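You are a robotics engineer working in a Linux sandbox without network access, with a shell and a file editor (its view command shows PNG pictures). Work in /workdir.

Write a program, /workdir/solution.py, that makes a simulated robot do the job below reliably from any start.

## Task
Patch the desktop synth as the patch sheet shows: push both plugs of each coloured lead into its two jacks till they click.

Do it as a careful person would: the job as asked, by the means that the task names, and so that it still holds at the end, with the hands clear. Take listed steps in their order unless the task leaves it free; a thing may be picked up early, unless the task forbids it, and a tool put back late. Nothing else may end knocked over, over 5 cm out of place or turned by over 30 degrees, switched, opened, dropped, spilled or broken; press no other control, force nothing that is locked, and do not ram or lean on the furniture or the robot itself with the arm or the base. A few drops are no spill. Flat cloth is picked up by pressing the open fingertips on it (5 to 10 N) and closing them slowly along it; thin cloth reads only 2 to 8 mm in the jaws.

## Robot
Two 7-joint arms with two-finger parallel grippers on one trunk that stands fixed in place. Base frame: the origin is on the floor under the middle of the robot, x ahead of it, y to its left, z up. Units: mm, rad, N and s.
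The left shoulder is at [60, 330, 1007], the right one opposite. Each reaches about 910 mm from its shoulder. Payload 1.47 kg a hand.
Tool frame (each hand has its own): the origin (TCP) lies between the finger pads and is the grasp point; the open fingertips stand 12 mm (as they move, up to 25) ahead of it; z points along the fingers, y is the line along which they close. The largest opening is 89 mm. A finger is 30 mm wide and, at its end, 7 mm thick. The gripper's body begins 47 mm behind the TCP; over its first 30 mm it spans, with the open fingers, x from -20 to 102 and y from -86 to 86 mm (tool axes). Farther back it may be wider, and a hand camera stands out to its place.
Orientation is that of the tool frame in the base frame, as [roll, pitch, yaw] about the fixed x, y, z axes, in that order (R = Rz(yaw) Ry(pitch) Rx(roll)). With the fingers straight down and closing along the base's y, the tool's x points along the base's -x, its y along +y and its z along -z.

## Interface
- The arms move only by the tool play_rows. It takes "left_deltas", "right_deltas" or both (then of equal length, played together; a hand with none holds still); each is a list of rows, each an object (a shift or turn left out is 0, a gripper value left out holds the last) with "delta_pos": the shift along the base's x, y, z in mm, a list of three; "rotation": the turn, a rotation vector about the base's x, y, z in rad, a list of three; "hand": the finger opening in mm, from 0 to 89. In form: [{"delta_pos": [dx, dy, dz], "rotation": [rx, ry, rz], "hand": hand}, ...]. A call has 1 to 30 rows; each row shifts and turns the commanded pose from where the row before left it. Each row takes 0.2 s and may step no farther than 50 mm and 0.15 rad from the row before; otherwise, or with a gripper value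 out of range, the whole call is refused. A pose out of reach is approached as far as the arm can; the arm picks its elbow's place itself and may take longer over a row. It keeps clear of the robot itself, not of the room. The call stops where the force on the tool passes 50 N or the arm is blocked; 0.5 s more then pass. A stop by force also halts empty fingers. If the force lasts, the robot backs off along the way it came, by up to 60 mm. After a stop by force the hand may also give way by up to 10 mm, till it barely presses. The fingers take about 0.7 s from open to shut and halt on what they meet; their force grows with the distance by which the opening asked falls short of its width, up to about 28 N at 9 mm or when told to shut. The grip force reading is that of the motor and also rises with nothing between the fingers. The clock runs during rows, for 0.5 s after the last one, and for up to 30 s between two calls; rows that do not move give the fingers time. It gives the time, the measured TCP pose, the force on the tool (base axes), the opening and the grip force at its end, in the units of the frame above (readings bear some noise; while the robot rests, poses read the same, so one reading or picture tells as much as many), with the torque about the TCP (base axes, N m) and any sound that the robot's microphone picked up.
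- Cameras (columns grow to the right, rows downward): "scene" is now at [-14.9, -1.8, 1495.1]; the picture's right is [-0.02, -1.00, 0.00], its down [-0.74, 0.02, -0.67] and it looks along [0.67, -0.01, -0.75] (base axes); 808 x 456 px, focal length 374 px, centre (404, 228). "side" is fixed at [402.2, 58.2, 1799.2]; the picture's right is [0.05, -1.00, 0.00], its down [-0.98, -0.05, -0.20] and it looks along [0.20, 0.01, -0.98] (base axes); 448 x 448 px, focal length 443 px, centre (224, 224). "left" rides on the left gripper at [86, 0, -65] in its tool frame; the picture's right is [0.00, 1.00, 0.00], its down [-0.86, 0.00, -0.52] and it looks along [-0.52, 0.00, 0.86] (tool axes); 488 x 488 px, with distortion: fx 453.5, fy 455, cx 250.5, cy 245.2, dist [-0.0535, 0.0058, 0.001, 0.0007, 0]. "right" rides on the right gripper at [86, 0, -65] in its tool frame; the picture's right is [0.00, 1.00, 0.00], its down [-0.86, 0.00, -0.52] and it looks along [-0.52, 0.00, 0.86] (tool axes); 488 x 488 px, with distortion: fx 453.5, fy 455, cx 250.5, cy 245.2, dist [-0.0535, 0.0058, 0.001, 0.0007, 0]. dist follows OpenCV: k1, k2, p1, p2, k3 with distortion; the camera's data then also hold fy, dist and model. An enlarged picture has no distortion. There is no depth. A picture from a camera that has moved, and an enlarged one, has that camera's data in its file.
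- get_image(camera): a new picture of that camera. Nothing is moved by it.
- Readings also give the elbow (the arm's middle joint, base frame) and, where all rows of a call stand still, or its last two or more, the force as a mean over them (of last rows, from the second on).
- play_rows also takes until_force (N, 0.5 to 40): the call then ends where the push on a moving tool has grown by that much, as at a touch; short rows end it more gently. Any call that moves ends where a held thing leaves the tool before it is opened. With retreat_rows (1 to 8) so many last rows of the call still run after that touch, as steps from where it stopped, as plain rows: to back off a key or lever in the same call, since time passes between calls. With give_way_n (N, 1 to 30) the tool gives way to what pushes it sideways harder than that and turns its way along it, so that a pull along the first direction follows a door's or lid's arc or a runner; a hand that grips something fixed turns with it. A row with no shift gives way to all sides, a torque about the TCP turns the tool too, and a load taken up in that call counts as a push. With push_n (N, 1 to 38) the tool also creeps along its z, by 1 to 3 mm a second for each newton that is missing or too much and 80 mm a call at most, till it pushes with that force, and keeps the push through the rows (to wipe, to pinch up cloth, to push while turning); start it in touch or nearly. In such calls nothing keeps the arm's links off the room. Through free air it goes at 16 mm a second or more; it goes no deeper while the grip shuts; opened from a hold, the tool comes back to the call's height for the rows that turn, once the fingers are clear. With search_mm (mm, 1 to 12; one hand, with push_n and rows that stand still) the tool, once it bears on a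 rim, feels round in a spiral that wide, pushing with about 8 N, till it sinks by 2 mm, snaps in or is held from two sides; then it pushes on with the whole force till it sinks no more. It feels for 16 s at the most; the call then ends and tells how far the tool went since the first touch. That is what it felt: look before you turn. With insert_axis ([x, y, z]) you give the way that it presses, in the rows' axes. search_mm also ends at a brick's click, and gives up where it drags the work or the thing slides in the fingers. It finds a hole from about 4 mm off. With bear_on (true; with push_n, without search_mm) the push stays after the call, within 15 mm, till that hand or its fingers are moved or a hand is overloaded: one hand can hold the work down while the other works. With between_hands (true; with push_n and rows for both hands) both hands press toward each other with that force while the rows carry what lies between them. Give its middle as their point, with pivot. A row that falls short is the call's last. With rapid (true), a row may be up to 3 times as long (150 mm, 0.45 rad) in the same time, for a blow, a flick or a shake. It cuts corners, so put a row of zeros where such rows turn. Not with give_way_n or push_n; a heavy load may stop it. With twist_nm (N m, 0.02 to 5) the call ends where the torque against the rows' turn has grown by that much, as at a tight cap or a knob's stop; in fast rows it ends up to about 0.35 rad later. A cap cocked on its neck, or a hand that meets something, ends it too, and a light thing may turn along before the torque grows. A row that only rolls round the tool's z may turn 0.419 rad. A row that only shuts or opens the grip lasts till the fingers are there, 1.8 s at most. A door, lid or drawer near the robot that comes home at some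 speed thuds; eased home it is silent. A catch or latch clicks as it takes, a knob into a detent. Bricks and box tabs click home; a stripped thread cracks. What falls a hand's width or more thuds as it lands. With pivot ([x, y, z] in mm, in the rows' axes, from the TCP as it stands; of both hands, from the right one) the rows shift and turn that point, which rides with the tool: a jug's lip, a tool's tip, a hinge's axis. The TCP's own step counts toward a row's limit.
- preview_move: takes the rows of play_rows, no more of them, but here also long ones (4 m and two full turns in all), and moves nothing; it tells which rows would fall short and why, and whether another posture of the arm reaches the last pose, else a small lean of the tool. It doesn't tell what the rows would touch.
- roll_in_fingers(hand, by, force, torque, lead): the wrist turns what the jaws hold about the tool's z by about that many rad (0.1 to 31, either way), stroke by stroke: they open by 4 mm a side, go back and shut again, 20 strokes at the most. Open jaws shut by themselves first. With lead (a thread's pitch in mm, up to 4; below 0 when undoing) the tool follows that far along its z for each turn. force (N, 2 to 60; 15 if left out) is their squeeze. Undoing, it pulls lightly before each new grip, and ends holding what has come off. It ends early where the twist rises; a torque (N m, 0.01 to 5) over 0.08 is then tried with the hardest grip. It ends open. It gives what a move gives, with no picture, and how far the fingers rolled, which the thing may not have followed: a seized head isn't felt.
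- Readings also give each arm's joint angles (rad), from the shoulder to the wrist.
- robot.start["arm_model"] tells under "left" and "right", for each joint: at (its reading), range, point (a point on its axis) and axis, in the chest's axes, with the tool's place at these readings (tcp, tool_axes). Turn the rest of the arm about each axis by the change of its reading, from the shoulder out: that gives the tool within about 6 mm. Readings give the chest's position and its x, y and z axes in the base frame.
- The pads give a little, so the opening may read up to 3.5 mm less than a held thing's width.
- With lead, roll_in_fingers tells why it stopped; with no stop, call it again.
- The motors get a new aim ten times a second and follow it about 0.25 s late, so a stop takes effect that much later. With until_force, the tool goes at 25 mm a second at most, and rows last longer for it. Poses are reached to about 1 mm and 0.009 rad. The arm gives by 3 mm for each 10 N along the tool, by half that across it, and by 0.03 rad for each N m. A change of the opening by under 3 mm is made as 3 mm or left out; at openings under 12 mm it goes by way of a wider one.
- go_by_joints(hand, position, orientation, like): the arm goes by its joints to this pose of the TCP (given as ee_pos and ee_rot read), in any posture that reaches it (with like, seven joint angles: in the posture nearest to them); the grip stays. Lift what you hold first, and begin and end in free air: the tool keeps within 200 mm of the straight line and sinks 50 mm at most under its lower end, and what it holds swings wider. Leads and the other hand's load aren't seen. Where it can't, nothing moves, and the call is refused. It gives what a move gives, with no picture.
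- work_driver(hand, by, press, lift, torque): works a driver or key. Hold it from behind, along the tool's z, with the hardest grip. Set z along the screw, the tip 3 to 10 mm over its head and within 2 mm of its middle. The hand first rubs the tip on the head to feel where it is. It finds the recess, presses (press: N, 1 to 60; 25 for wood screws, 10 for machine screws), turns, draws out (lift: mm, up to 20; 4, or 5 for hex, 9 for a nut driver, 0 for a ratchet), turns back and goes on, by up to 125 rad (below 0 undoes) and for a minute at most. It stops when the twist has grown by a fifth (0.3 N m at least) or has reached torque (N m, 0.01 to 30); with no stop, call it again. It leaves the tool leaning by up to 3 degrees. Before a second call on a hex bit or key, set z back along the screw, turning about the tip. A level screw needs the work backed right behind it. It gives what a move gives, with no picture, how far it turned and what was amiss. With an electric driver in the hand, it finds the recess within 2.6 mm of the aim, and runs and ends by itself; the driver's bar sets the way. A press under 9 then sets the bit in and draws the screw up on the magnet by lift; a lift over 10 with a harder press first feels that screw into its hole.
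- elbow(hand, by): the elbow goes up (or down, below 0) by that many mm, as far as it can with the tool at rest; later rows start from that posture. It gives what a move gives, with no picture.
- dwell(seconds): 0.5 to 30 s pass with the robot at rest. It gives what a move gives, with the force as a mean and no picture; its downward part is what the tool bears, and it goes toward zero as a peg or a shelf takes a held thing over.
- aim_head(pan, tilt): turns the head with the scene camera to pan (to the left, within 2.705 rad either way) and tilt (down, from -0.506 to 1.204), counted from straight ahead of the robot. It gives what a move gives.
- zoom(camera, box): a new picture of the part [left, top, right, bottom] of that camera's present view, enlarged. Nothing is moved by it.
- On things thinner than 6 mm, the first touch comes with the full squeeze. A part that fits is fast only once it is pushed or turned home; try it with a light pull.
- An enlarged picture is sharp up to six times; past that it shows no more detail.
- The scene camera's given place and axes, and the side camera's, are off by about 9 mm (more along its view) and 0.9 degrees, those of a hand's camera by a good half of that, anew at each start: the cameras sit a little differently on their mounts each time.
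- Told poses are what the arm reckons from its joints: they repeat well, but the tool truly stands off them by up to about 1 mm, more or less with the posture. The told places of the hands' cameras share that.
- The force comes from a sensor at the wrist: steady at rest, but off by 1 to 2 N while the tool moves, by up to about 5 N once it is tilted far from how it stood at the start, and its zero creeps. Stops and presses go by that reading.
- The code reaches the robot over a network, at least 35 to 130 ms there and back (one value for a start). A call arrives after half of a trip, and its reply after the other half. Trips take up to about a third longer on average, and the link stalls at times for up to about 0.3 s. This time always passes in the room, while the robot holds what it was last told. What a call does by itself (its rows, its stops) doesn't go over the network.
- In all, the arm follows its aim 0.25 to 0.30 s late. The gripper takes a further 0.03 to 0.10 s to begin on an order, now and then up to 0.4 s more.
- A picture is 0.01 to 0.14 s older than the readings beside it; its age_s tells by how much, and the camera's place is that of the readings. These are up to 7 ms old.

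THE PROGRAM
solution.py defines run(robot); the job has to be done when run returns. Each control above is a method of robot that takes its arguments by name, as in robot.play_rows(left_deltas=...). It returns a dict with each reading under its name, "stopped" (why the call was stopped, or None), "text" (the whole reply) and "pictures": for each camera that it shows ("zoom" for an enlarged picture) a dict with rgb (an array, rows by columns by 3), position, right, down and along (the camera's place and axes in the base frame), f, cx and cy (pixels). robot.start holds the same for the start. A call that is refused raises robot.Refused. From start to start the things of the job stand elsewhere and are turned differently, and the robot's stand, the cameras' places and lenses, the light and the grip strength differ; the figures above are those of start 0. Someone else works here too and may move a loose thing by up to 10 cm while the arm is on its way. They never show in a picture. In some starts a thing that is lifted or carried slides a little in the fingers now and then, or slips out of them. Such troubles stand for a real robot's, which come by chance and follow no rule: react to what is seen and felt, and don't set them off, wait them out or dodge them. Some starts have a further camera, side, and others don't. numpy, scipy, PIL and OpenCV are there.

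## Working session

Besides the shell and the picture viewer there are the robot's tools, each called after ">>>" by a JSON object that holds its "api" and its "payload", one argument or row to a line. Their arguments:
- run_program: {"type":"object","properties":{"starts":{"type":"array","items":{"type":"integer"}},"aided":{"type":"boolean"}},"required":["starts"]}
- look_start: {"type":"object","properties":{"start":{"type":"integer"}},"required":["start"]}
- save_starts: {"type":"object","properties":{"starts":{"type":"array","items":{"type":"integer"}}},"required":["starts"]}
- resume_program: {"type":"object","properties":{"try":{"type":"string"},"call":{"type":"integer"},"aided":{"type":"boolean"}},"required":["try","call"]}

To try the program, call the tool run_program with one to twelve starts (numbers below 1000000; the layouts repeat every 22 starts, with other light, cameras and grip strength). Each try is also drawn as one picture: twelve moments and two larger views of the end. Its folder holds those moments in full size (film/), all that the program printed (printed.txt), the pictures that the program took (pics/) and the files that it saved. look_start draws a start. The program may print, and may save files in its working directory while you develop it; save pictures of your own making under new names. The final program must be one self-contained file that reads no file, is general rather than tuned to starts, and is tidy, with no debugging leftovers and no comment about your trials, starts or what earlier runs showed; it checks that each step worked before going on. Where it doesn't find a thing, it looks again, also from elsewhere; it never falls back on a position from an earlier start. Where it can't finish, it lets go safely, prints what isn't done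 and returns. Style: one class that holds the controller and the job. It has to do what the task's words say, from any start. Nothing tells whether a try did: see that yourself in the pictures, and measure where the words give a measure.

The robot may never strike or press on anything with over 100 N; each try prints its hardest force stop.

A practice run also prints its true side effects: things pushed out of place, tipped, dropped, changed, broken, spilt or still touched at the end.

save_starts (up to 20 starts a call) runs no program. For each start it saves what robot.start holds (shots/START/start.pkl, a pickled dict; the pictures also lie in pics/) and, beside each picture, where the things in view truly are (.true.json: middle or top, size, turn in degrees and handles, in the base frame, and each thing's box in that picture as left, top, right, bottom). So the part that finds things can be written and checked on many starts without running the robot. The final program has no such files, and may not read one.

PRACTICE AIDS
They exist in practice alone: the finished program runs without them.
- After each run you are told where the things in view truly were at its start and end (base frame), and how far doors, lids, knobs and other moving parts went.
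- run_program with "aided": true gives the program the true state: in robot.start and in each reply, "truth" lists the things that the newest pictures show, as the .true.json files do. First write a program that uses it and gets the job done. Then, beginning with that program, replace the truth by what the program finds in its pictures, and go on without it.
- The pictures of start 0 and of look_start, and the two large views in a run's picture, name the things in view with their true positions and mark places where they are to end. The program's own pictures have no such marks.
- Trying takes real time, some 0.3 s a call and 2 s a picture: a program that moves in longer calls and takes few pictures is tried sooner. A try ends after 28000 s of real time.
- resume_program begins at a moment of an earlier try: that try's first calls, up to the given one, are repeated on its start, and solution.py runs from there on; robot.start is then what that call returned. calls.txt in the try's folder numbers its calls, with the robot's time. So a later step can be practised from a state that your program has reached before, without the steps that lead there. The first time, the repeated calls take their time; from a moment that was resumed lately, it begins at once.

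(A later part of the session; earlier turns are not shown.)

```bash
cd /workdir && cat src/c_plug.py src/d_arm.py
```

```text
    # ---- finding plugs ----

    def likeness(self, view, colour, centres, axes):
        """How well barrels with these middles and axes match the coloured shape in a view, up to 1."""
        pixel, depth = project(view, centres)
        sight = unit(centres - view["eye"])
        flat = project(view, centres + axes)[0] - pixel + 1e-6
        along = unit(flat)
        across = along[..., ::-1] * [1, -1]
        cosine = abs((sight * axes).sum(-1))[..., None]
        sine = np.sqrt(1 - np.minimum(cosine, 1) ** 2)
        # Probes: weight, length seen from the side, length seen end on, fixed length, sideways offset.
        probes = np.array([(1, 15 * t, 5 * t, -2 * t, w) for t in (-1, -0.5, 0, 0.5, 1) for w in (-5, 0, 5)]
                          + [(-1, 15 * t, 0, 0, w) for t in (-1, -0.5, 0, 0.5, 1) for w in (-9.5, 9.5)]
                          + [(-1, 15, 5, 2.5, w) for w in (-5, 5)] + [(-1, -15, -2.5, -3, w) for w in (-6.5, 6.5)]
                          + [(-2, 15, 7, gap, 0) for gap in (2.5, 7, 13)]
                          + [(2, -15, -7, -2.5, 0), (2, -24, -3, -2, 0), (1, -30, -3, -2, 0)])
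        weight, side, end, fixed, offset = probes.T
        spots = (sine * side + cosine * end + fixed)[..., None] * along[..., None, :] + offset[:, None] * across[..., None, :]
        scale = view["f"] / depth * np.sqrt(np.linalg.norm(centres - view["eye"], axis=-1) / depth)
        seen = sample(self.mask(view, colour), pixel[..., None, :] + spots * scale[..., None, None])
        return seen @ weight / weight[weight > 0].sum()

    def guess_plugs(self, views, colour, points, directions):
        """Rough (score, plug) pairs, best first, with barrels at some of the points."""
        thickness = np.full(len(points), RADIUS)
        for view in views:
            pixels, depth = project(view, points)
            inner = cv2.distanceTransform(self.mask(view, colour).astype(np.uint8), cv2.DIST_L2, 3)
            girth = sample(inner, pixels) * depth / view["f"]
            thickness = np.minimum(thickness, np.where(girth > 11, 0, girth))
        order = np.argsort(-thickness)[:np.count_nonzero(thickness > 3.2)]
        seeds = []
        while len(order) and len(seeds) < 60:
            seeds.append(points[order[0]])
            order = order[np.linalg.norm(points[order] - seeds[-1], axis=1) > 5.5]
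        guesses = []
        for seed in seeds:
            centres = seed + np.array([-3.0, 0, 3])[:, None, None] * directions
            axes = np.broadcast_to(directions, centres.shape)
            scores = np.mean([self.likeness(view, colour, centres, axes) for view in views], 0)
            best = np.unravel_index(scores.argmax(), scores.shape)
            guesses.append((scores[best], Plug(centres[best] + axes[best] * BARREL / 2, axes[best])))
        return self.distinct(guesses, 0.4)

    @staticmethod
    def spine(plug, start=-BARREL - CONE, end=PIN):
        """Points along a plug's axis."""
        return plug.shoulder + np.arange(start, end + 0.1, 2.5)[:, None] * plug.axis

    def distinct(self, guesses, least):
        """The guesses that score at least that and do not run through a better one."""
        kept = []
        for score, plug in sorted(guesses, key=lambda guess: -guess[0]):
            body = self.spine(plug, -BARREL, 0)
            if score > least and all(cdist(body, self.spine(other, end=0)).min() > 9 for _, other in kept):
                kept.append((score, plug))
        return kept

    @staticmethod
    def outline(eye, plug):
        """Points on the edge of a plug's coloured part as seen from eye, and the way outward at each."""
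        shoulder, axis = plug
        height = (eye - shoulder) @ axis
        toward = eye - shoulder - axis * height
        distance = np.linalg.norm(toward) + 1e-6
        toward = toward / distance
        side = np.cross(axis, toward)
        points, normals = [], []
        flanks = [(s, RADIUS) for s in np.linspace(2 - BARREL, -2, 7)] + [(-BARREL - 4.5, 3.7), (-BARREL - 7.5, 3.3)]
        for station, radius in flanks:
            lean = min(radius / distance, 1)
            for sign in (-1, 1):
                points.append((station, radius * lean, sign * radius * np.sqrt(1 - lean ** 2)))
                normals.append((0, 0, sign))
        for station, out, offsets in ((0, 1, (4.2, 5, 5.8)), (-BARREL, -1, (5.3, 6))):
            rim = -1 if (height - station) * out > 0 else 1
            for offset in offsets + tuple(-o for o in offsets):
                depth = np.sqrt(RADIUS ** 2 - offset ** 2)
                slant = abs(height - station) / distance * offset / depth
                points.append((station, rim * depth, offset))
                normals.append(unit([out * np.hypot(height - station, distance) / distance, 0, slant * 0.7]))
        basis = np.array([axis, toward, side])
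        return shoulder + np.array(points) @ basis, np.array(normals) @ basis

    def edges(self, view, colour, plug, reach):
        """Where the colour ends near each point of the outline: pixels, outward ways and weights."""
        points, normals = self.outline(view["eye"], plug)
        pixels, depth = project(view, points)
        scale = view["f"] / depth.mean()
        out = unit(project(view, points + normals)[0] - pixels + 1e-9)
        steps = np.linspace(-reach - 1, reach + 1, 33)
        widths = np.linspace(-0.4, 0.4, 3)
        spots = steps[:, None, None] * out[:, None, None] + widths[:, None] * (out[:, ::-1] * [1, -1])[:, None, None]
        spots = pixels[:, None, None] + spots * scale
        inside = sample(self.mask(view, colour), spots).mean(2)
        chroma = sample(view["saturation"] * view["value"], spots).mean(2)
        gain = np.cumsum(inside - 0.5, 1)
        rough = gain.argmax(1)
        weight = np.clip((gain.max(1) * 2 - gain[:, -1]) / 4 - 3, 0, 1) * (rough > 2) * (rough < 30)
        fall = np.maximum(-np.gradient(chroma, axis=1), 0) ** 2
        fall *= abs(steps - steps[rough, None]) < max(1.6 / scale, 0.5)
        found = (fall @ steps + 1e-3 * steps[rough]) / (fall.sum(1) + 1e-3)
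        return pixels + out * found[:, None] * scale, out / scale, weight

    def fit_plug(self, views, colour, plug, prior=None):
        """The plug moved until its outline lies on the colour's edges in all views."""
        for reach in (3.5, 2.5, 1.5, 1.0):
            marks = [self.edges(view, colour, plug, reach) for view in views]
            middle, start = plug.shoulder - plug.axis * BARREL / 2, plug.axis
            sideways = frame(start, np.array([0.31, 0.53, 0.79]))[:, :2]

            def moved(x):
                axis = unit(start + sideways @ x[3:] / BARREL)
                return Plug(middle + x[:3] + axis * BARREL / 2, axis)

            def misfit(x):
                errors = [x * 0.15] + ([prior(moved(x))] if prior else [])
                for view, (pixels, out, weight) in zip(views, marks):
                    off = ((project(view, self.outline(view["eye"], moved(x))[0])[0] - pixels) * out).sum(1) / (0.15 * reach)
                    errors.append(weight * off / (1 + off * off) ** 0.25)
                return np.concatenate(errors)

            x = np.zeros(5)
            for _ in range(3):
                error = misfit(x)
                slopes = np.array([misfit(x + d) - error for d in np.eye(5) * 1e-3]).T / 1e-3
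                x -= 0.8 * np.linalg.lstsq(slopes, error, rcond=None)[0]
            plug = moved(x)
        middle = plug.shoulder - plug.axis * BARREL / 2
        return np.mean([self.likeness(view, colour, middle, plug.axis) for view in views]), plug

    def find_plugs(self, views, colour, centre, span, table):
        """The (score, plug) pairs of one colour round centre, in any attitude, best first."""
        across, heights = np.arange(-span, span + 1, 3.0), np.arange(table + 7, table + 140, 3.0)
        points = np.stack(np.meshgrid(centre[0] + across, centre[1] + across, heights), -1).reshape(-1, 3)
        rise = np.linspace(-1, 1, 260)
        angle = np.arange(len(rise)) * np.pi * (3 - np.sqrt(5))
        directions = np.column_stack([np.cos(angle) * np.sqrt(1 - rise ** 2), np.sin(angle) * np.sqrt(1 - rise ** 2), rise])
        guesses = self.guess_plugs(views, colour, points, directions)[:5]
        fits = [self.fit_resting(views, colour, plug, table) for _, plug in guesses]
        return self.distinct([(score, plug) for score, plug in fits if self.spine(plug)[:, 2].min() > table - 3], 0.6)

    def fit_resting(self, views, colour, plug, table):
        """As fit_plug, knowing that a barrel that touches the table all along lies level."""
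        score, plug = self.fit_plug(views, colour, plug)
        if (plug.shoulder - plug.axis * BARREL / 2)[2] < table + RADIUS + 2 and abs(plug.axis[2]) < 0.2:
            return self.fit_plug(views, colour, plug, lambda level: level.axis[2:] * 600)
        return score, plug

    # ---- the arm's kinematics and the room it has ----

    def forward(self, hand, joints):
        """The tool's position and rotation and the joints' points and axes at these angles."""
        model = self.models[hand]
        rotation, shift, points, axes = np.eye(3), np.array(self.state["chest position"], float), [], []
        for point, axis, angle in zip(np.array(model["point"]), unit(model["axis"]), joints - np.array(model["at"])):
            points.append(rotation @ point + shift)
            axes.append(rotation @ axis)
            rotation = rotation @ turn(axis * angle)
            shift = points[-1] - rotation @ point
        return rotation @ model["tcp"] + shift, rotation @ model["tool_axes"], np.array(points), np.array(axes)

    def shoulder(self, hand):
        return np.add(self.state["chest position"], self.models[hand]["point"][0])

    def posture(self, hand, position, rotation):
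        """Elbow-up joint angles for a tool pose, well within their ranges, or None."""
        low, high = np.array(self.models[hand]["range"]).T + [[0.27], [-0.27]]
        low[3], high[3] = 0.72, 2.9
        wrist = position - rotation[:, 2] * 247 - self.shoulder(hand)
        if np.linalg.norm(wrist) > 720:
            return None
        bearing = np.arctan2(wrist[1], wrist[0])
        pitch = np.arctan2(rotation[:, 2] @ heading(bearing), -rotation[2, 2])
        joints = np.array([bearing * self.models[hand]["axis"][0][2], 0.5, 0, 1.5, 0, 1.0 - pitch, 0])
        _, rest, _, axes = self.forward(hand, joints)
        joints[6] = np.arctan2(np.cross(rest[:, 0], rotation[:, 0]) @ axes[6], rest[:, 0] @ rotation[:, 0])
        for _ in range(40):
            joints = np.clip(joints, low, high)
            now, turned, points, axes = self.forward(hand, joints)
            error = np.append((position - now) / 300, turn_between(turned, rotation))
            if np.linalg.norm(error) < 2e-3:
                return joints if abs(joints[2]) < 0.9 else None
            slopes = np.vstack([np.cross(axes, now - points).T / 300, axes.T])
            weights = np.array([1, 1, 0.25, 1, 1, 1, 1]) * np.where((joints <= low) | (joints >= high), 0.05, 1)
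            change = weights * (slopes.T @ np.linalg.solve((slopes * weights) @ slopes.T + 1e-3 * np.eye(6), error))
            joints = joints + change * min(1, 0.3 / abs(change).max())
        return None

    @staticmethod
    def tool_hull():
        """Points on the hand with its fingers ajar; the first eight are the corners of the fingertips."""
        inner = AJAR / 2
        slices = [(FINGER_TIP, 15, inner + 7), (17, 15, inner + 13), (5, 15, inner + 13), (-10, 15, inner + 14),
                  (-22, 13, inner + 19), (-33, 12, 48), (-45, 12, 65), (-60, 12, 62), (-47, 20, 45), (-60, 25, 52),
                  (-80, 31, 52), (-110, 38, 52), (-150, 38, 46), (-175, 36, 52)]
        points = [(x, y, FINGER_TIP) for x in (-15, 15) for y in (-inner - 7, -inner, inner, inner + 7)]
        for z, half, width in slices[1:]:
            points += [(x, y, z) for x in (-half, half) for y in np.linspace(-width, width, 2 + int(width // 6))
                       if abs(y) >= inner or z < -20]
        points += [(x, y, z) for x, z in ((79, -81), (99, -68), (113, -90), (93, -102)) for y in (-14, 0, 14)]
        points += [(45 * np.cos(a), 45 * np.sin(a), z) for a in np.arange(8) * np.pi / 4 for z in (-210, -250)]
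        return np.array(points, float)

    def place(self, local):
        """Base-frame position of a point given in the synth's axes."""
        return self.synth[:3] + np.asarray(local, float) @ synth_axes(self.synth[3]).T

    def local(self, points):
        return (points - self.synth[:3]) @ synth_axes(self.synth[3])

    @property
    def table(self):
        return self.synth[2] - SYNTH_HEIGHT

    def clearances(self, points, cords=False):
        """Each point's distance from the table, the synth, its plugs, the sheet and what may flank the table.

        With cords, the room that the loops of patched leads may take counts too.
        """
        far = 2000
        left, right = self.free_width
        blocks = [(-196, 196, -37, 135, 2), (-162, 162, 91, 117, 21), (-260, 260, 150, far, 400),
                  (-far, left, -260, far, 85), (right, far, -260, far, 85)]
        for u, v, _ in JACKS[sorted(self.seated)]:
            blocks += [(u - 8, u + 8, v - 8, v + 8, 31), (u - 4, u + 4, v - 4, v + 4, 40)]
            blocks += [(u - 30, u + 30, v - 15, v + 30, 75)] * cords
        u0, u1, v0, v1, top = np.array(blocks, float).T
        u, v, w = np.moveaxis(self.local(points)[..., None], -2, 0)
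        gaps = np.stack([np.maximum(u0 - u, u - u1), np.maximum(v0 - v, v - v1), w - top])
        distance = np.linalg.norm(np.maximum(gaps, 0), axis=0) + np.minimum(gaps.max(0), 0)
        return np.minimum(distance.min(-1), w[..., 0] + SYNTH_HEIGHT)

    def room(self, position, rotation, cords=False):
        """The hand's clearance at a pose."""
        return self.clearances(position + self.hull @ rotation.T, cords).min()

    def wrist_room(self, hand, joints):
        _, _, points, axes = self.forward(hand, joints)
        return self.clearances(points[5] + np.outer([-25, 0, 25], axes[5])).min() - 42

    def reaches(self, hand, position, rotation):
        joints = self.posture(hand, position, rotation)
        return joints is not None and self.wrist_room(hand, joints) > 4

    # ---- moving ----

    def pose(self, hand):
        rotation = Rotation.from_euler("xyz", self.state[hand + "_ee_rot"]).as_matrix()
        return np.array(self.state[hand + "_ee_pos"], float), rotation

    def joints(self, hand):
        return np.array(self.state[hand + "_joint angles"], float)

    def force(self):
        return np.array(self.state[self.hand + "_wrist_force"], float)

    def width(self):
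        return self.state[self.hand + "_width"]

    def play(self, path, step=40.0, opening=None, hand=None, **options):
        """Moves through (position, rotation) poses; True if nothing stopped the hand on the way."""
        hand = hand or self.hand
< truncated lines 265-267 >
...position, turn_between(rotation, turned)
            count = int(max(1, np.ceil(np.linalg.norm(shift) / step), np.ceil(np.linalg.norm(spin) / 0.12)))
            rows += [{"delta_pos": (shift / count).tolist(), "rotation": (spin / count).tolist()} for _ in range(count)]
            position, rotation = goal, turned
        if opening is not None:
            rows[0]["hand"] = opening
        self.heard = ""
        for first in range(0, len(rows), 30):
            self.state = self.robot.play_rows(**{hand + "_deltas": rows[first:first + 30]}, **options)
            self.heard += "".join(line for line in self.state["text"].splitlines() if line.startswith("heard"))
            self.trace(hand, position, len(rows), options)  #dbg
            if self.state["stopped"] or "out of reach" in self.state["text"]:
                self.aim[hand] = self.pose(hand)
                return False
        self.aim[hand] = position, rotation
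        return True

    def move(self, position, rotation=None, **options):
        return self.play([(position, self.aim[self.hand][1] if rotation is None else rotation)], **options)

    def shift(self, offset, **options):
        return self.move(self.aim[self.hand][0] + offset, **options)

    def grip(self, opening):
        self.state = self.robot.play_rows(**{self.hand + "_deltas": [{"hand": opening}]})

    def between(self, hand, first, last):
        """The tool poses on the way from one set of joint angles to another."""
        count = 3 + int(abs(last - first).max() / 0.15)
        return [self.forward(hand, first + (last - first) * t)[:2] for t in np.linspace(0, 1, count)]

    def swing(self, hand, position, rotation, joints):
        """Goes to a pose by the joints, or by rows along the same way where that is refused."""
        orientation = Rotation.from_matrix(rotation).as_euler("xyz").tolist()
        try:
            self.state = self.robot.go_by_joints(hand=hand, position=position.tolist(), orientation=orientation,
                                                 like=joints.tolist())
            self.trace(hand, position, 0, "joints")  #dbg
        except self.robot.Refused:
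            self.log("REFUSED", self.joints(hand), joints)  #dbg
            self.play(self.between(hand, self.joints(hand), joints)[1:-1] + [(position, rotation)], hand=hand)
        if self.state["stopped"] or np.linalg.norm(self.pose(hand)[0] - position) > 8:
            self.aim[hand] = self.pose(hand)
            raise Setback(f"the {hand} arm was stopped on its way")
        self.aim[hand] = position, rotation

    def within_reach(self, position, rotation):
        """The position, drawn toward the shoulder or away from it as far as the arm needs."""
        inward = unit((self.shoulder(self.hand) - position) * [1, 1, 0])
        for back in (0, 10, 20, 35, 50, 70, -20, -40, -70):
            if self.posture(self.hand, position + inward * back, rotation) is not None:
                return position + inward * back
        return position

    def way(self, position, rotation):
        """The (room, end, joints) of the best swing from here to a pose or to above it."""
        ways = [(-np.inf, None, None)]
        for lift in (0, 40, 80, 130, 190):
            end = self.within_reach(position + UP * lift, rotation)
            joints = self.posture(self.hand, end, rotation)
            if joints is not None:
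                poses = self.between(self.hand, self.joints(self.hand), joints)
                ways.append((min(self.room(*pose, cords=True) for pose in poses), end, joints))
                if ways[-1][0] > 25:
                    break
        return max(ways, key=lambda way: way[0])

    def travel(self, position, rotation, opening=None):
        """Takes the empty hand to a pose in free air, over whatever lies between."""
        room, end, joints = self.way(position, rotation)
        for _ in range(4):
            here, turned = self.aim[self.hand]
            higher = self.within_reach(here + UP * 45, turned)
            if room > 25 or self.posture(self.hand, higher, turned) is None:
                break
            self.move(higher)
            room, end, joints = self.way(position, rotation)
        if room < 10:
            self.log("via parking", room)  #dbg
            hub = self.parking(self.hand)
            leave, above, posture = self.way(*hub)
            if leave > -15:
                self.swing(self.hand, above, hub[1], posture)
                room, end, joints = self.way(position, rotation)
        if room < -5:
            raise Setback("there is no free way for the arm")
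        self.swing(self.hand, end, rotation, joints)
        if (opening is not None and abs(opening - self.width()) > 3) or np.linalg.norm(end - position) > 1:
            if not self.play([(position, rotation)] * 3, opening=opening):
                raise Setback("the hand was stopped on its way down")

    def parking(self, hand):
        bearing = self.pan + (0.6 if hand == "left" else -0.6)
        position = self.shoulder(hand) + heading(bearing) * 370 + UP * 90
        return position, frame(-UP, heading(bearing))

    def use(self, hand):
        """Makes this the arm at work (None for neither) and parks the other one."""
        if self.hand not in (None, hand):
            self.travel(*self.parking(self.hand))
        self.hand = hand
        if hand is not None:
            if hand not in self.synth_by_hand:
                self.calibrate()
            self.synth = self.synth_by_hand[hand]

    # ---- looking ----

    def picture(self):
        """A picture from the working hand's camera."""
        picture = self.robot.get_image(camera=self.hand)["pictures"][self.hand]
        return self.remounted(self.develop(picture), self.mounts[self.hand])

    def head_picture(self, points=None):
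        """A picture from the head camera, enlarged to these points if there are any."""
        view = self.develop(self.robot.get_image(camera="scene")["pictures"]["scene"])
        if points is None:
            return view
        pixels, size = project(view, points)[0], np.array(view["grey"].shape[::-1])
        corner = np.clip(pixels.min(0), 0, size - 40)
        box = np.append(corner, np.clip(pixels.max(0), corner + 40, size))
        return self.develop(self.robot.zoom(camera="scene", box=box.astype(int).tolist())["pictures"]["zoom"])

    def viewpoint(self, hand, target, distance, ahead, aside, twist=0.0):
        """A reachable tool pose from which the camera sees target, slanted by these angles (degrees)."""
        reach = target - self.shoulder(hand)
        bearing = np.arctan2(reach[1], reach[0]) + np.radians(twist)
        for more, farther in ((0, 0), (12, 0), (0, 50), (12, 50), (24, 30), (24, 90), (36, 90), (-15, 60)):
            slant = np.radians([ahead + more, aside])
            along = unit(-UP + np.tan(slant[0]) * heading(bearing) + np.tan(slant[1]) * heading(bearing + np.pi / 2))
            rotation = frame(along, heading(bearing - np.pi / 2)) @ CAMERA_AXES.T
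            rotation = frame(rotation[:, 2], rotation[:, 0])
            position = target - along * (distance + farther) - rotation @ CAMERA_EYE
            if self.room(position, rotation, cords=True) > 35 and self.reaches(hand, position, rotation):
                return position, rotation
        return None

    def look(self, target, distance, ahead, aside, twist=0.0):
        pose = self.viewpoint(self.hand, target, distance, ahead, aside, twist)
        if pose is None:
            return None
        self.travel(*pose, opening=OPEN)
        return self.picture()

    def calibrate(self):
        """Measures the synth's pose with the working arm, and its camera's mount along with that."""
        hand = self.hand
        for ahead in (25, 10, 40):
            view = self.look(self.place([0, 35, 0]), 420, ahead, 0)
            score, pose = self.refine_panel(view, self.synth, 32) if view else (0, None)
            if score > 0.6:
                break
        else:
            raise Setback(f"the {hand} camera does not see the synth")
        self.synth, sightings = pose, []
        stations = [None, (0, 280, 20, 0, 0), (-70, 230, 15, 15, 30), (-60, 210, 43, 0, 0), (60, 210, 43, 0, 0),
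                    (70, 230, 15, -15, -30), (0, 240, 30, -20, 0), (0, 240, 30, 20, 0), (0, 300, 35, 0, 0)]
        for station in stations:
            view = view if station is None else self.look(self.place([station[0], 20, 0]), *station[1:])
            numbers, places = self.find_jacks(view, self.synth) if view else ([], None)
            if len(numbers) < 3:
                continue
            plain = dict(view, axes=view["axes"] @ turn(self.mounts[hand][3:]).T)
            plain["eye"] = view["eye"] - plain["axes"] @ self.mounts[hand][:3]
            sightings.append((plain, numbers, project(view, places)[0]))
            pose, mount, misfit = self.adjust(sightings, self.synth, self.mounts[hand])
            self.log("jacks", len(numbers), pose, mount, misfit)  #dbg
            if len(sightings) > 1:
                self.synth, self.mounts[hand] = pose, mount
            if len(sightings) >= 6:
                break
        if len(sightings) < 3 or misfit > 1.5:
            raise Setback(f"the {hand} camera does not make out the jacks")
        self.synth_by_hand[hand] = self.synth

    def follow_synth(self):
        """Looks whether the synth has been moved; the jacks that are seen empty."""
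        view = self.look(self.place([0, 35, 0]), 400, 20, 0)
        if view is None:
            return []
        x, y, z, yaw = pose = self.synth
        stayed = self.match_panel(view, pose[:3], 3, [z], [yaw], 3.0)[0]
        score, rough = self.match_panel(view, pose[:3], 120, [z], yaw + np.radians(np.arange(-30, 31, 2)), 3.0)
        if score > max(0.55, stayed + 0.08):
            pose = self.refine_panel(view, rough, 0)[1]
        numbers, places = self.find_jacks(view, pose)
        empty = np.array([k not in self.seated for k in numbers], bool)

        def misfit(change):
            jacks = pose[:3] + np.append(change[:2], 0) + JACKS[numbers] @ synth_axes(pose[3] + change[2] / 150).T
            return np.append((jacks - places)[empty, :2].ravel(), change * [0.05, 0.05, 0.2])

        change = least_squares(misfit, np.zeros(3), loss="soft_l1", f_scale=0.4).x
        change = pose + [change[0], change[1], 0, change[2] / 150] - self.synth
        self.log("follow", round(stayed, 2), round(score, 2), numbers, change * [1, 1, 1, 150])  #dbg
        if np.linalg.norm(change * [1, 1, 0, 150]) > 0.9:
            self.synth_by_hand = {hand: known + change for hand, known in self.synth_by_hand.items()}
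            self.synth = self.synth_by_hand[self.hand]
        return numbers

    def find_synth(self):
        """Finds the synth with the head camera, turning the head if need be."""
        tilt = self.state["head pan, tilt"][1]
        for offset in (0, 0.3, -0.3, 0.7, -0.7):
            if offset:
                self.state = self.robot.aim_head(pan=self.pan + offset, tilt=tilt)
            score, pose = self.find_panel(self.head_picture())
            if score > 0.6:
                self.synth = pose
                close = self.head_picture(self.place([(u, v, 0) for u in (-260, 260) for v in (-90, 190)]))
                score, self.synth = self.refine_panel(close, pose, 40)
                self.log("synth", score, self.synth)  #dbg
                if score > 0.7:
                    return
        raise Setback("the synth was not found")

    def find_patch(self):
        """Reads the sheet with the head camera, or else with a hand's."""
        patch = self.read_sheet(self.head_picture(self.place([(u, 200, w) for u in (-260, 260) for w in (20, 340)])), self.synth)
        for aside in (0, 70, -70):
            if patch is None:
                self.use(self.nearer_hand(self.synth[:3]))
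                sight = unit(self.place([0, 200, 170]) - self.place([aside, -150, 330]))
                rotation = frame(sight, synth_axes(self.synth[3])[:, 0]) @ CAMERA_AXES.T
                self.travel(self.place([aside, -150, 330]) - rotation @ CAMERA_EYE, frame(rotation[:, 2], rotation[:, 0]), OPEN)
                patch = self.read_sheet(self.picture(), self.synth)
        if patch is None:
            raise Setback("the patch sheet could not be read")
        self.patch = patch
        self.log("patch", patch)  #dbg

    def survey(self):
        """Notes roughly where the plugs lie, as far as the head camera sees them; the colours in the order to take them.

        Leads in front of the synth come first, but not from under the plugs of another one.
        """
        height = RADIUS - SYNTH_HEIGHT
        view = self.head_picture(self.place([(u, v, height) for u in (-470, 470) for v in (-220, 220)]))
        points = plane_grid(self.place([0, 0, height]), synth_axes(self.synth[3]), (-460, 460), (-230, 210), 2.0).reshape(-1, 3)
        box = self.place([(u, v, w) for u in (-200, 200) for v in (-37, 140) for w in (4, -SYNTH_HEIGHT)])
        hidden = np.zeros(view["grey"].shape, np.float32)
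        cv2.fillConvexPoly(hidden, cv2.convexHull(project(view, box)[0].astype(np.int32)), 1)
        points = points[sample(hidden, project(view, points)[0]) < 0.5]
        directions = np.array([heading(angle) for angle in np.arange(36) * np.pi / 18])
        for colour in COLOURS:
            guesses = self.guess_plugs([view], colour, points, directions)
            self.loose[colour] = [plug for score, plug in guesses if score > 0.72][:2]
            self.log("survey", colour, [(round(float(s), 2), self.local(p.shoulder).round()) for s, p in guesses[:4]])  #dbg
            plugs = self.loose[colour]
            if len(plugs) == 2 and np.linalg.norm(plugs[0].shoulder - plugs[1].shoulder) < 90:
                self.widen(plugs)
        cords = {colour: points[sample(self.mask(view, colour), project(view, points)[0]) > 0.5] for colour in COLOURS}

        def rank(colour):
            others = [self.spine(plug) for name, plugs in self.loose.items() if name != colour for plug in plugs]
            pinned = len(cords[colour]) and any(cdist(other, cords[colour]).min() < 4 for other in others)
            places = [self.local(plug.shoulder) for plug in self.loose[colour]]
            return np.mean([v + abs(u) / 3 for u, v, _ in places] or [500]) + 120 * pinned

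        self.log("ranks", {colour: round(rank(colour)) for colour in COLOURS})  #dbg
        return sorted(COLOURS, key=rank)

    def widen(self, plugs):
        """Where plugs lie, the table is free of furniture."""
        across = [self.local(plug.shoulder - plug.axis * BARREL / 2)[0] for plug in plugs]
        self.free_width = (min([self.free_width[0]] + [u - 48 for u in across]),
                           max([self.free_width[1]] + [u + 48 for u in across]))

    def nearer_hand(self, point):
        return min(HANDS, key=lambda hand: np.linalg.norm(point - self.shoulder(hand)))
```

```bash
cd /workdir && cat src/e_plan.py && sed -n 1,150p src/f_act.py
```

```text
    # ---- planning a grasp ----

    @staticmethod
    def grasp(plug, side, slant, gap, depth, flipped=False):
        """The grasp from one side with the fingers at slant (degrees) to the plug, the camera at its cord end.

        The fingertips end gap short of the shoulder and reach depth past the plug's axis.
        """
        sine, cosine = np.sin(np.radians(slant)), np.cos(np.radians(slant))
        rotation = frame(plug.axis * cosine - side * sine, (-plug.axis * sine - side * cosine) * (-1 if flipped else 1))
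        position = (plug.shoulder - plug.axis * (gap + FINGER_HALF * sine + FINGER_TIP * cosine)
                    + side * (FINGER_HALF * abs(cosine) + FINGER_TIP * sine - depth))
        return Grasp(position, rotation, side, Plug((plug.shoulder - position) @ rotation, plug.axis @ rotation), AJAR)

    @staticmethod
    def contact(held):
        """The length of barrel that lies between the pads."""
        x, _, z = (held.shoulder - np.arange(0.25, BARREL, 0.5)[:, None] * held.axis).T
        return 0.5 * np.count_nonzero((abs(x) < FINGER_HALF) & (z < FINGER_TIP) & (z > -12))

    @staticmethod
    def holding(held, shoulder, axis, side):
        """The tool pose that puts the held plug at this place, with the hand on this side of it."""
        rotation = frame(axis, side) @ frame(held.axis, -UP).T
        return shoulder - rotation @ held.shoulder, rotation

    def upright(self, held, jack, height, bearing):
        """The tool pose, pointing along bearing, that holds the shoulder at this height over a jack."""
        return self.holding(held, self.place(JACKS[jack]) + UP * height, -UP, -heading(bearing))

    def bearing(self, hand, jack):
        """The direction in which the hand best points at a jack."""
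        reach = self.place(JACKS[jack]) - self.shoulder(hand)
        return (np.arctan2(reach[1], reach[0]) + self.synth[3]) / 2

    def insertion(self, hand, held, jack):
        """The cheapest (cost, bearing) at which the held plug can be set into a jack, or None."""
        natural = self.bearing(hand, jack)
        options = []
        for offset in np.radians([0, -12, 12, -25, 25, -40, 40, -55, 55]):
            room = self.room(*self.upright(held, jack, 16, natural + offset))
            if room > 1.5:
                options.append((abs(offset) * 3 + max(0, 8 - room) * 0.3, natural + offset))
        for cost, bearing in sorted(options):
            if all(self.reaches(hand, *self.upright(held, jack, height, bearing)) for height in (12, 80)):
                return cost, bearing
        return None

    def clutter(self, views, grasp):
        """The share of the fingertips' room that every view shows taken by some lead."""
        tips = np.array([(x, sign * (grasp.opening / 2 + y), z) for x in range(-15, 16, 5) for y in (0, 2.5, 5, 7.5, 9.5)
                         for sign in (-1, 1) for z in (FINGER_TIP, FINGER_TIP - 5)])
        points = grasp.position + tips @ grasp.rotation.T
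        for view in views:
            if "leads" not in view:
                view["leads"] = np.max([self.mask(view, colour) for colour in COLOURS], 0)
        return np.min([sample(view["leads"], project(view, points)[0]) for view in views], 0).mean() if views else 0

    def grasps(self, plug, slants, gaps, flips, views):
        """The (cost, grasp) pairs that keep the hand clear of everything, cheapest first."""
        level = abs(plug.axis[2]) < 0.1
        top = frame(plug.axis, UP if abs(plug.axis[2]) < 0.97 else -heading(self.synth[3]))
        found = []
        for roll in np.radians([0, -7, 7] if level else [0, -15, 15, -30, 30, -50, 50, -70, 70, -90, 90, -120, 120, -150, 150, 180]):
            side = top[:, 0] * np.cos(roll) + top[:, 1] * np.sin(roll)
            for slant, gap, flipped in itertools.product(slants, gaps, flips):
                for depth in (16, 12, 9, 6.7, 5.5, 4):
                    grasp = self.grasp(plug, side, slant, gap, depth, flipped)
                    rooms = self.clearances(grasp.position + self.hull @ grasp.rotation.T)
                    if rooms[:8].min() > (-1 if level else 2) and rooms[8:].min() > 3:
                        break
                else:
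                    continue
                thin = not -20 < gap < BARREL
                contact = 10 if thin else self.contact(grasp.held)
                if contact < 8 or any(self.room(grasp.position + side * back, grasp.rotation) < 4 for back in (20, 45)):
                    continue
                choices = [grasp._replace(opening=opening) for opening in ((16.0, 12.0) if thin else (AJAR, 19.0))]
                shares = [self.clutter(views, choice) for choice in choices]
                narrow = int(shares[1] + 0.01 < shares[0])
                missed = any(np.linalg.norm(grasp.position - place) < 7 for place in self.missed)
                cost = (0.35 * max(0, 15 - contact) + 0.6 * max(0, 5.5 - depth) + 0.5 * (gap < 3) + abs(roll) + flipped
                        + 0.25 * max(0, 10 - rooms[24:].min()) + 45 * shares[narrow] + 0.3 * narrow + POOR * missed)
                found.append((cost, choices[narrow]))
        return sorted(found, key=lambda option: option[0])

    def can_take(self, hand, grasp):
        return all(self.reaches(hand, grasp.position + grasp.side * back, grasp.rotation) for back in (0, 50))

    def twists(self, plugs, grasp, jack):
        """Whether this grasp leaves the lead's other end on the side away from its jack, which kinks the cord."""
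        partners = dict(self.patch.values())
        if jack not in partners or len(plugs) != 2:
            return False
        aside = (np.mean([plug.shoulder for plug in plugs], 0) - grasp.position) @ grasp.rotation[:, 1]
        return aside * (JACKS[partners[jack]] - JACKS[jack])[0] < 0

    def plan_insertion(self, hand, plugs, jack, views=()):
        """The best (cost, plug, grasp) with which this arm can take one of the plugs to the jack, or None."""
        best, insertions = None, {}
        slants = (42, 50, 57, 65) if jack >= 8 else (50, 57, 65, 72, 79)
        for plug in plugs:
            for cost, grasp in self.grasps(plug, slants, (4, -1, -6), (False,), views)[:60]:
                if cost >= POOR or (best is not None and cost >= best[0]):
                    break
                key = tuple(np.round(grasp.held.shoulder, 1))
                if key not in insertions:
                    insertions[key] = self.insertion(hand, grasp.held, jack)
                if insertions[key]:
                    cost += insertions[key][0] + 3 * self.twists(plugs, grasp, jack)
                    if (best is None or cost < best[0]) and self.can_take(hand, grasp):
                        best = (cost, plug, grasp)
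        return best

    def plan_shift(self, hand, plugs, views=()):
        """The best (cost, plug, grasp) with which this arm can take one of the plugs at all, if need be by cord or pin."""
        options = []
        for plug in plugs:
            options += [(cost, plug, grasp) for cost, grasp in
                        self.grasps(plug, (90, 78, 102, 65, 115, 50, 130), (4, -1, -8, 12), (False, True), views)[:80]]
            options += [(cost + 1, plug, grasp) for cost, grasp in
                        self.grasps(plug, (90, 75, 105), (36, 46, -33), (False, True), views)[:60]]
        options.sort(key=lambda option: option[0])
        return next((option for option in options if self.can_take(hand, option[2])), None)

    # ---- taking a plug ----

    def observe(self, colour, centre):
        """Looks at a place from two sides; the plugs of this colour there that are not seated, and the views."""
        views = []
        for ahead, aside in ((24, 14), (6, -14), (30, -16), (10, 18)):
            view = self.look(centre, 235, ahead, aside)
            views += [view] if view else []
            if len(views) < 2:
                continue
            found = self.find_plugs(views[-2:], colour, centre, 105, self.table)
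            self.log("found", colour, [(round(float(s), 2), self.local(p.shoulder).round(1), p.axis) for s, p in found])  #dbg
            taken = self.place(JACKS[sorted(self.seated)])
            plugs = [plug for score, plug in found
                     if score > 0.74 and np.all(np.linalg.norm(taken - plug.shoulder, axis=1) > 10)]
            if plugs or self.mask(views[-1], colour).sum() < 500:
                return plugs, views[-2:]
        return [], views

    def take(self, colour, plug, grasp, views):
        """Closes the fingers on a plug, after a last look from close by."""
        self.travel(grasp.position + grasp.side * 45, grasp.rotation, opening=grasp.opening)
        close = self.picture()
        score, seen = self.fit_resting(views + [close], colour, plug, self.table)
        near = self.likeness(close, colour, seen.shoulder - seen.axis * BARREL / 2, seen.axis)
        self.log("close", score, near, seen.shoulder - plug.shoulder, seen.axis - plug.axis)  #dbg
        self.missed.append(grasp.position)
        if near < 0.6 or np.linalg.norm(seen.shoulder - plug.shoulder) > 4:
            raise Setback("the plug is no longer where it was")
        spin = turn(np.cross(plug.axis, seen.axis) * UP)
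        middle, moved = (p.shoulder - p.axis * BARREL / 2 for p in (plug, seen))
        position, rotation = moved + spin @ (grasp.position - middle), spin @ grasp.rotation
        self.move(position + grasp.side * 14, rotation, step=15)
        on_table = (position + self.hull[:8] @ rotation.T)[:, 2].min() < self.table + 3
        if not self.move(position - UP * 3 * on_table, step=2.5, until_force=3):
            self.shift(grasp.side * 1.2)
        short = (self.pose(self.hand)[0] - position) @ grasp.side
        self.log("touch", short, self.force())  #dbg
        if short > 4:
            self.shift(grasp.side * 45)
            raise Setback("the fingers met something above the plug")
        self.grip(0)
        position, rotation = self.pose(self.hand)
        self.held = Plug((seen.shoulder - position) @ rotation * [1, 0, 1], unit(seen.axis @ rotation * [1, 0, 1]))
        self.log("grip", self.width(), self.held.shoulder, np.degrees(np.arctan2(self.held.axis[0], self.held.axis[2])), self.contact(self.held))  #dbg
        if not self.holds():
            self.let_go(grasp.side * 45)
            raise Setback("the fingers did not close on the plug alone")
        self.missed = []

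    def holds(self):
        """Whether the opening fits the part of the plug that should be between the fingers."""
        least, most = (12.3, 15.6) if self.contact(self.held) > 4 else (1.5, 15.6)
        return least < self.width() < most

    def let_go(self, retreat):
        self.grip(AJAR)
        self.held = None
        self.shift(retreat, step=15)

    def held_plug(self):
        position, rotation = self.pose(self.hand)
        return Plug(position + rotation @ self.held.shoulder, rotation @ self.held.axis)

    # ---- carrying ----

    def anchor(self, colour):
        """The jack in which one end of this lead is seated, or None."""
        return next((jack for jack in self.patch[colour] if jack in self.seated), None)

    def carry(self, waypoints, rotation, gently):
        """Leads the held plug's shoulder through waypoints while the tool turns to this rotation.

        Each waypoint comes with the share of the turn that is done by then.
        """
        hand = self.hand
        position, turned = self.aim[hand]
        first = self.posture(hand, self.within_reach(position, turned), turned)
        last = self.posture(hand, waypoints[-1][0] - rotation @ self.held.shoulder, rotation)
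        if last is None:
            raise Setback("the end of the way is out of reach")
        first = self.joints(hand) if first is None else first
        start, done, path = position + turned @ self.held.shoulder, 0.0, []
        for point, share in waypoints:
            count = 1 + int(max(np.linalg.norm(point - start) / 30, (share - done) * abs(last - first).max() / 0.1))
            for t in np.linspace(0, 1, count + 1)[1:]:
                part = done + (share - done) * t
                now = turned if part == 0 else rotation if part == 1 else self.forward(hand, first + (last - first) * part)[1]
                path.append((self.within_reach(start + (point - start) * t - now @ self.held.shoulder, now), now))
            start, done = point, share
        self.log("carry room", min(self.room(*pose) for pose in path[2:]), len(path))  #dbg
        going = self.play(path, step=30, **({"until_force": 9} if gently else {}))
        if not self.holds():
            raise Setback("the plug slipped out of the fingers")
        if not going:
            raise Setback("the lead caught on something")

    def lifted(self, side, height):
        """The waypoints that take the held plug off its place, up to this height and out from over the synth."""
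        shoulder, axis = self.held_plug()
        over = self.clearances((shoulder + axis * PIN) * [1, 1, 0] + UP * (self.synth[2] - 5)) < 0
        clear = shoulder + (UP * 35 if over else side * 30)
        top = clear + UP * max(0, (max(height, self.synth[2] + 84) if over else height) - clear[2])
        u, _, w = self.local(top)
        return [(clear, 0.0), (top, 0.0)] + [(self.place([u, -70, w]), 0.0)] * int(over)

    def round_synth(self, side):
        """The waypoints that lift a whole lead and bring it round to the front of the synth."""
        waypoints = self.lifted(side, self.table + 225)
        u, v, w = self.local(waypoints[-1][0])
        if v > -110:
            waypoints.append((self.place([u - np.clip(u, -20, 20), -130, w]), 0.0))
        return waypoints

    def bring(self, colour, jack, side, bearing):
        """Carries the held plug to above a jack, so that a loose other end stays in front of the synth."""
        rotation = self.upright(self.held, jack, 0, bearing)[1]
        u, v, _ = JACKS[jack]
        tethered = self.anchor(colour) is not None
        if tethered:
            waypoints = self.lifted(side, self.table + 85)
            start, _, _ = self.local(waypoints[-1][0])
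            waypoints += [(self.place([(start + u) / 2, -65, 84]), 1.0), (self.place([u, v - 40, 84]), 1.0),
                          (self.place([u, v, 72]), 1.0)]
        else:
            waypoints = self.round_synth(side)
            start, _, height = self.local(waypoints[-1][0])
            aside = np.clip(start - u, -70, 70)
            waypoints += [(self.place([u + aside * 1.5, -150, height]), 1.0), (self.place([u + aside * 1.3, -150, 115]), 1.0),
                          (self.place([u + aside * 0.4, -100, 62]), 1.0)]
        self.carry(waypoints + [(self.place([u, v, 50]), 1.0)], rotation, gently=tethered)

    def rests(self, colour):
        """The (cost, plug) pairs for where the held plug may be put down in front of the synth."""
        right, away, _ = synth_axes(self.synth[3]).T
        middle = JACKS[self.patch[colour][0]][0]
        if self.anchor(colour) is not None:
            options = [(abs(u) / 40, Plug(self.place([middle + u, -72, -34]), unit(-away - UP + right * u / 90)))
                       for u in (0, -25, 25, -50, 50)]
        else:
            options = []
        others = [self.spine(plug, -130) for name, plugs in self.loose.items() if name != colour for plug in plugs]
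        present = self.held_plug().axis
        for u, v, angle in itertools.product((-70, -35, 0, 35, 70), (-105, -125), np.radians([-115, -90, 90, 115])):
            axis = heading(self.synth[3] + angle)
            plug = Plug(self.place([middle + u, v, RADIUS - SYNTH_HEIGHT]) + axis * BARREL / 2, axis)
            crowd = max([0] + [45 - cdist(self.spine(plug, -70), other).min() for other in others])
            options.append((2 + 0.15 * crowd + np.arccos(np.clip(axis @ present, -1, 1)) + abs(u) / 70, plug))
        return sorted(options, key=lambda option: option[0])
```

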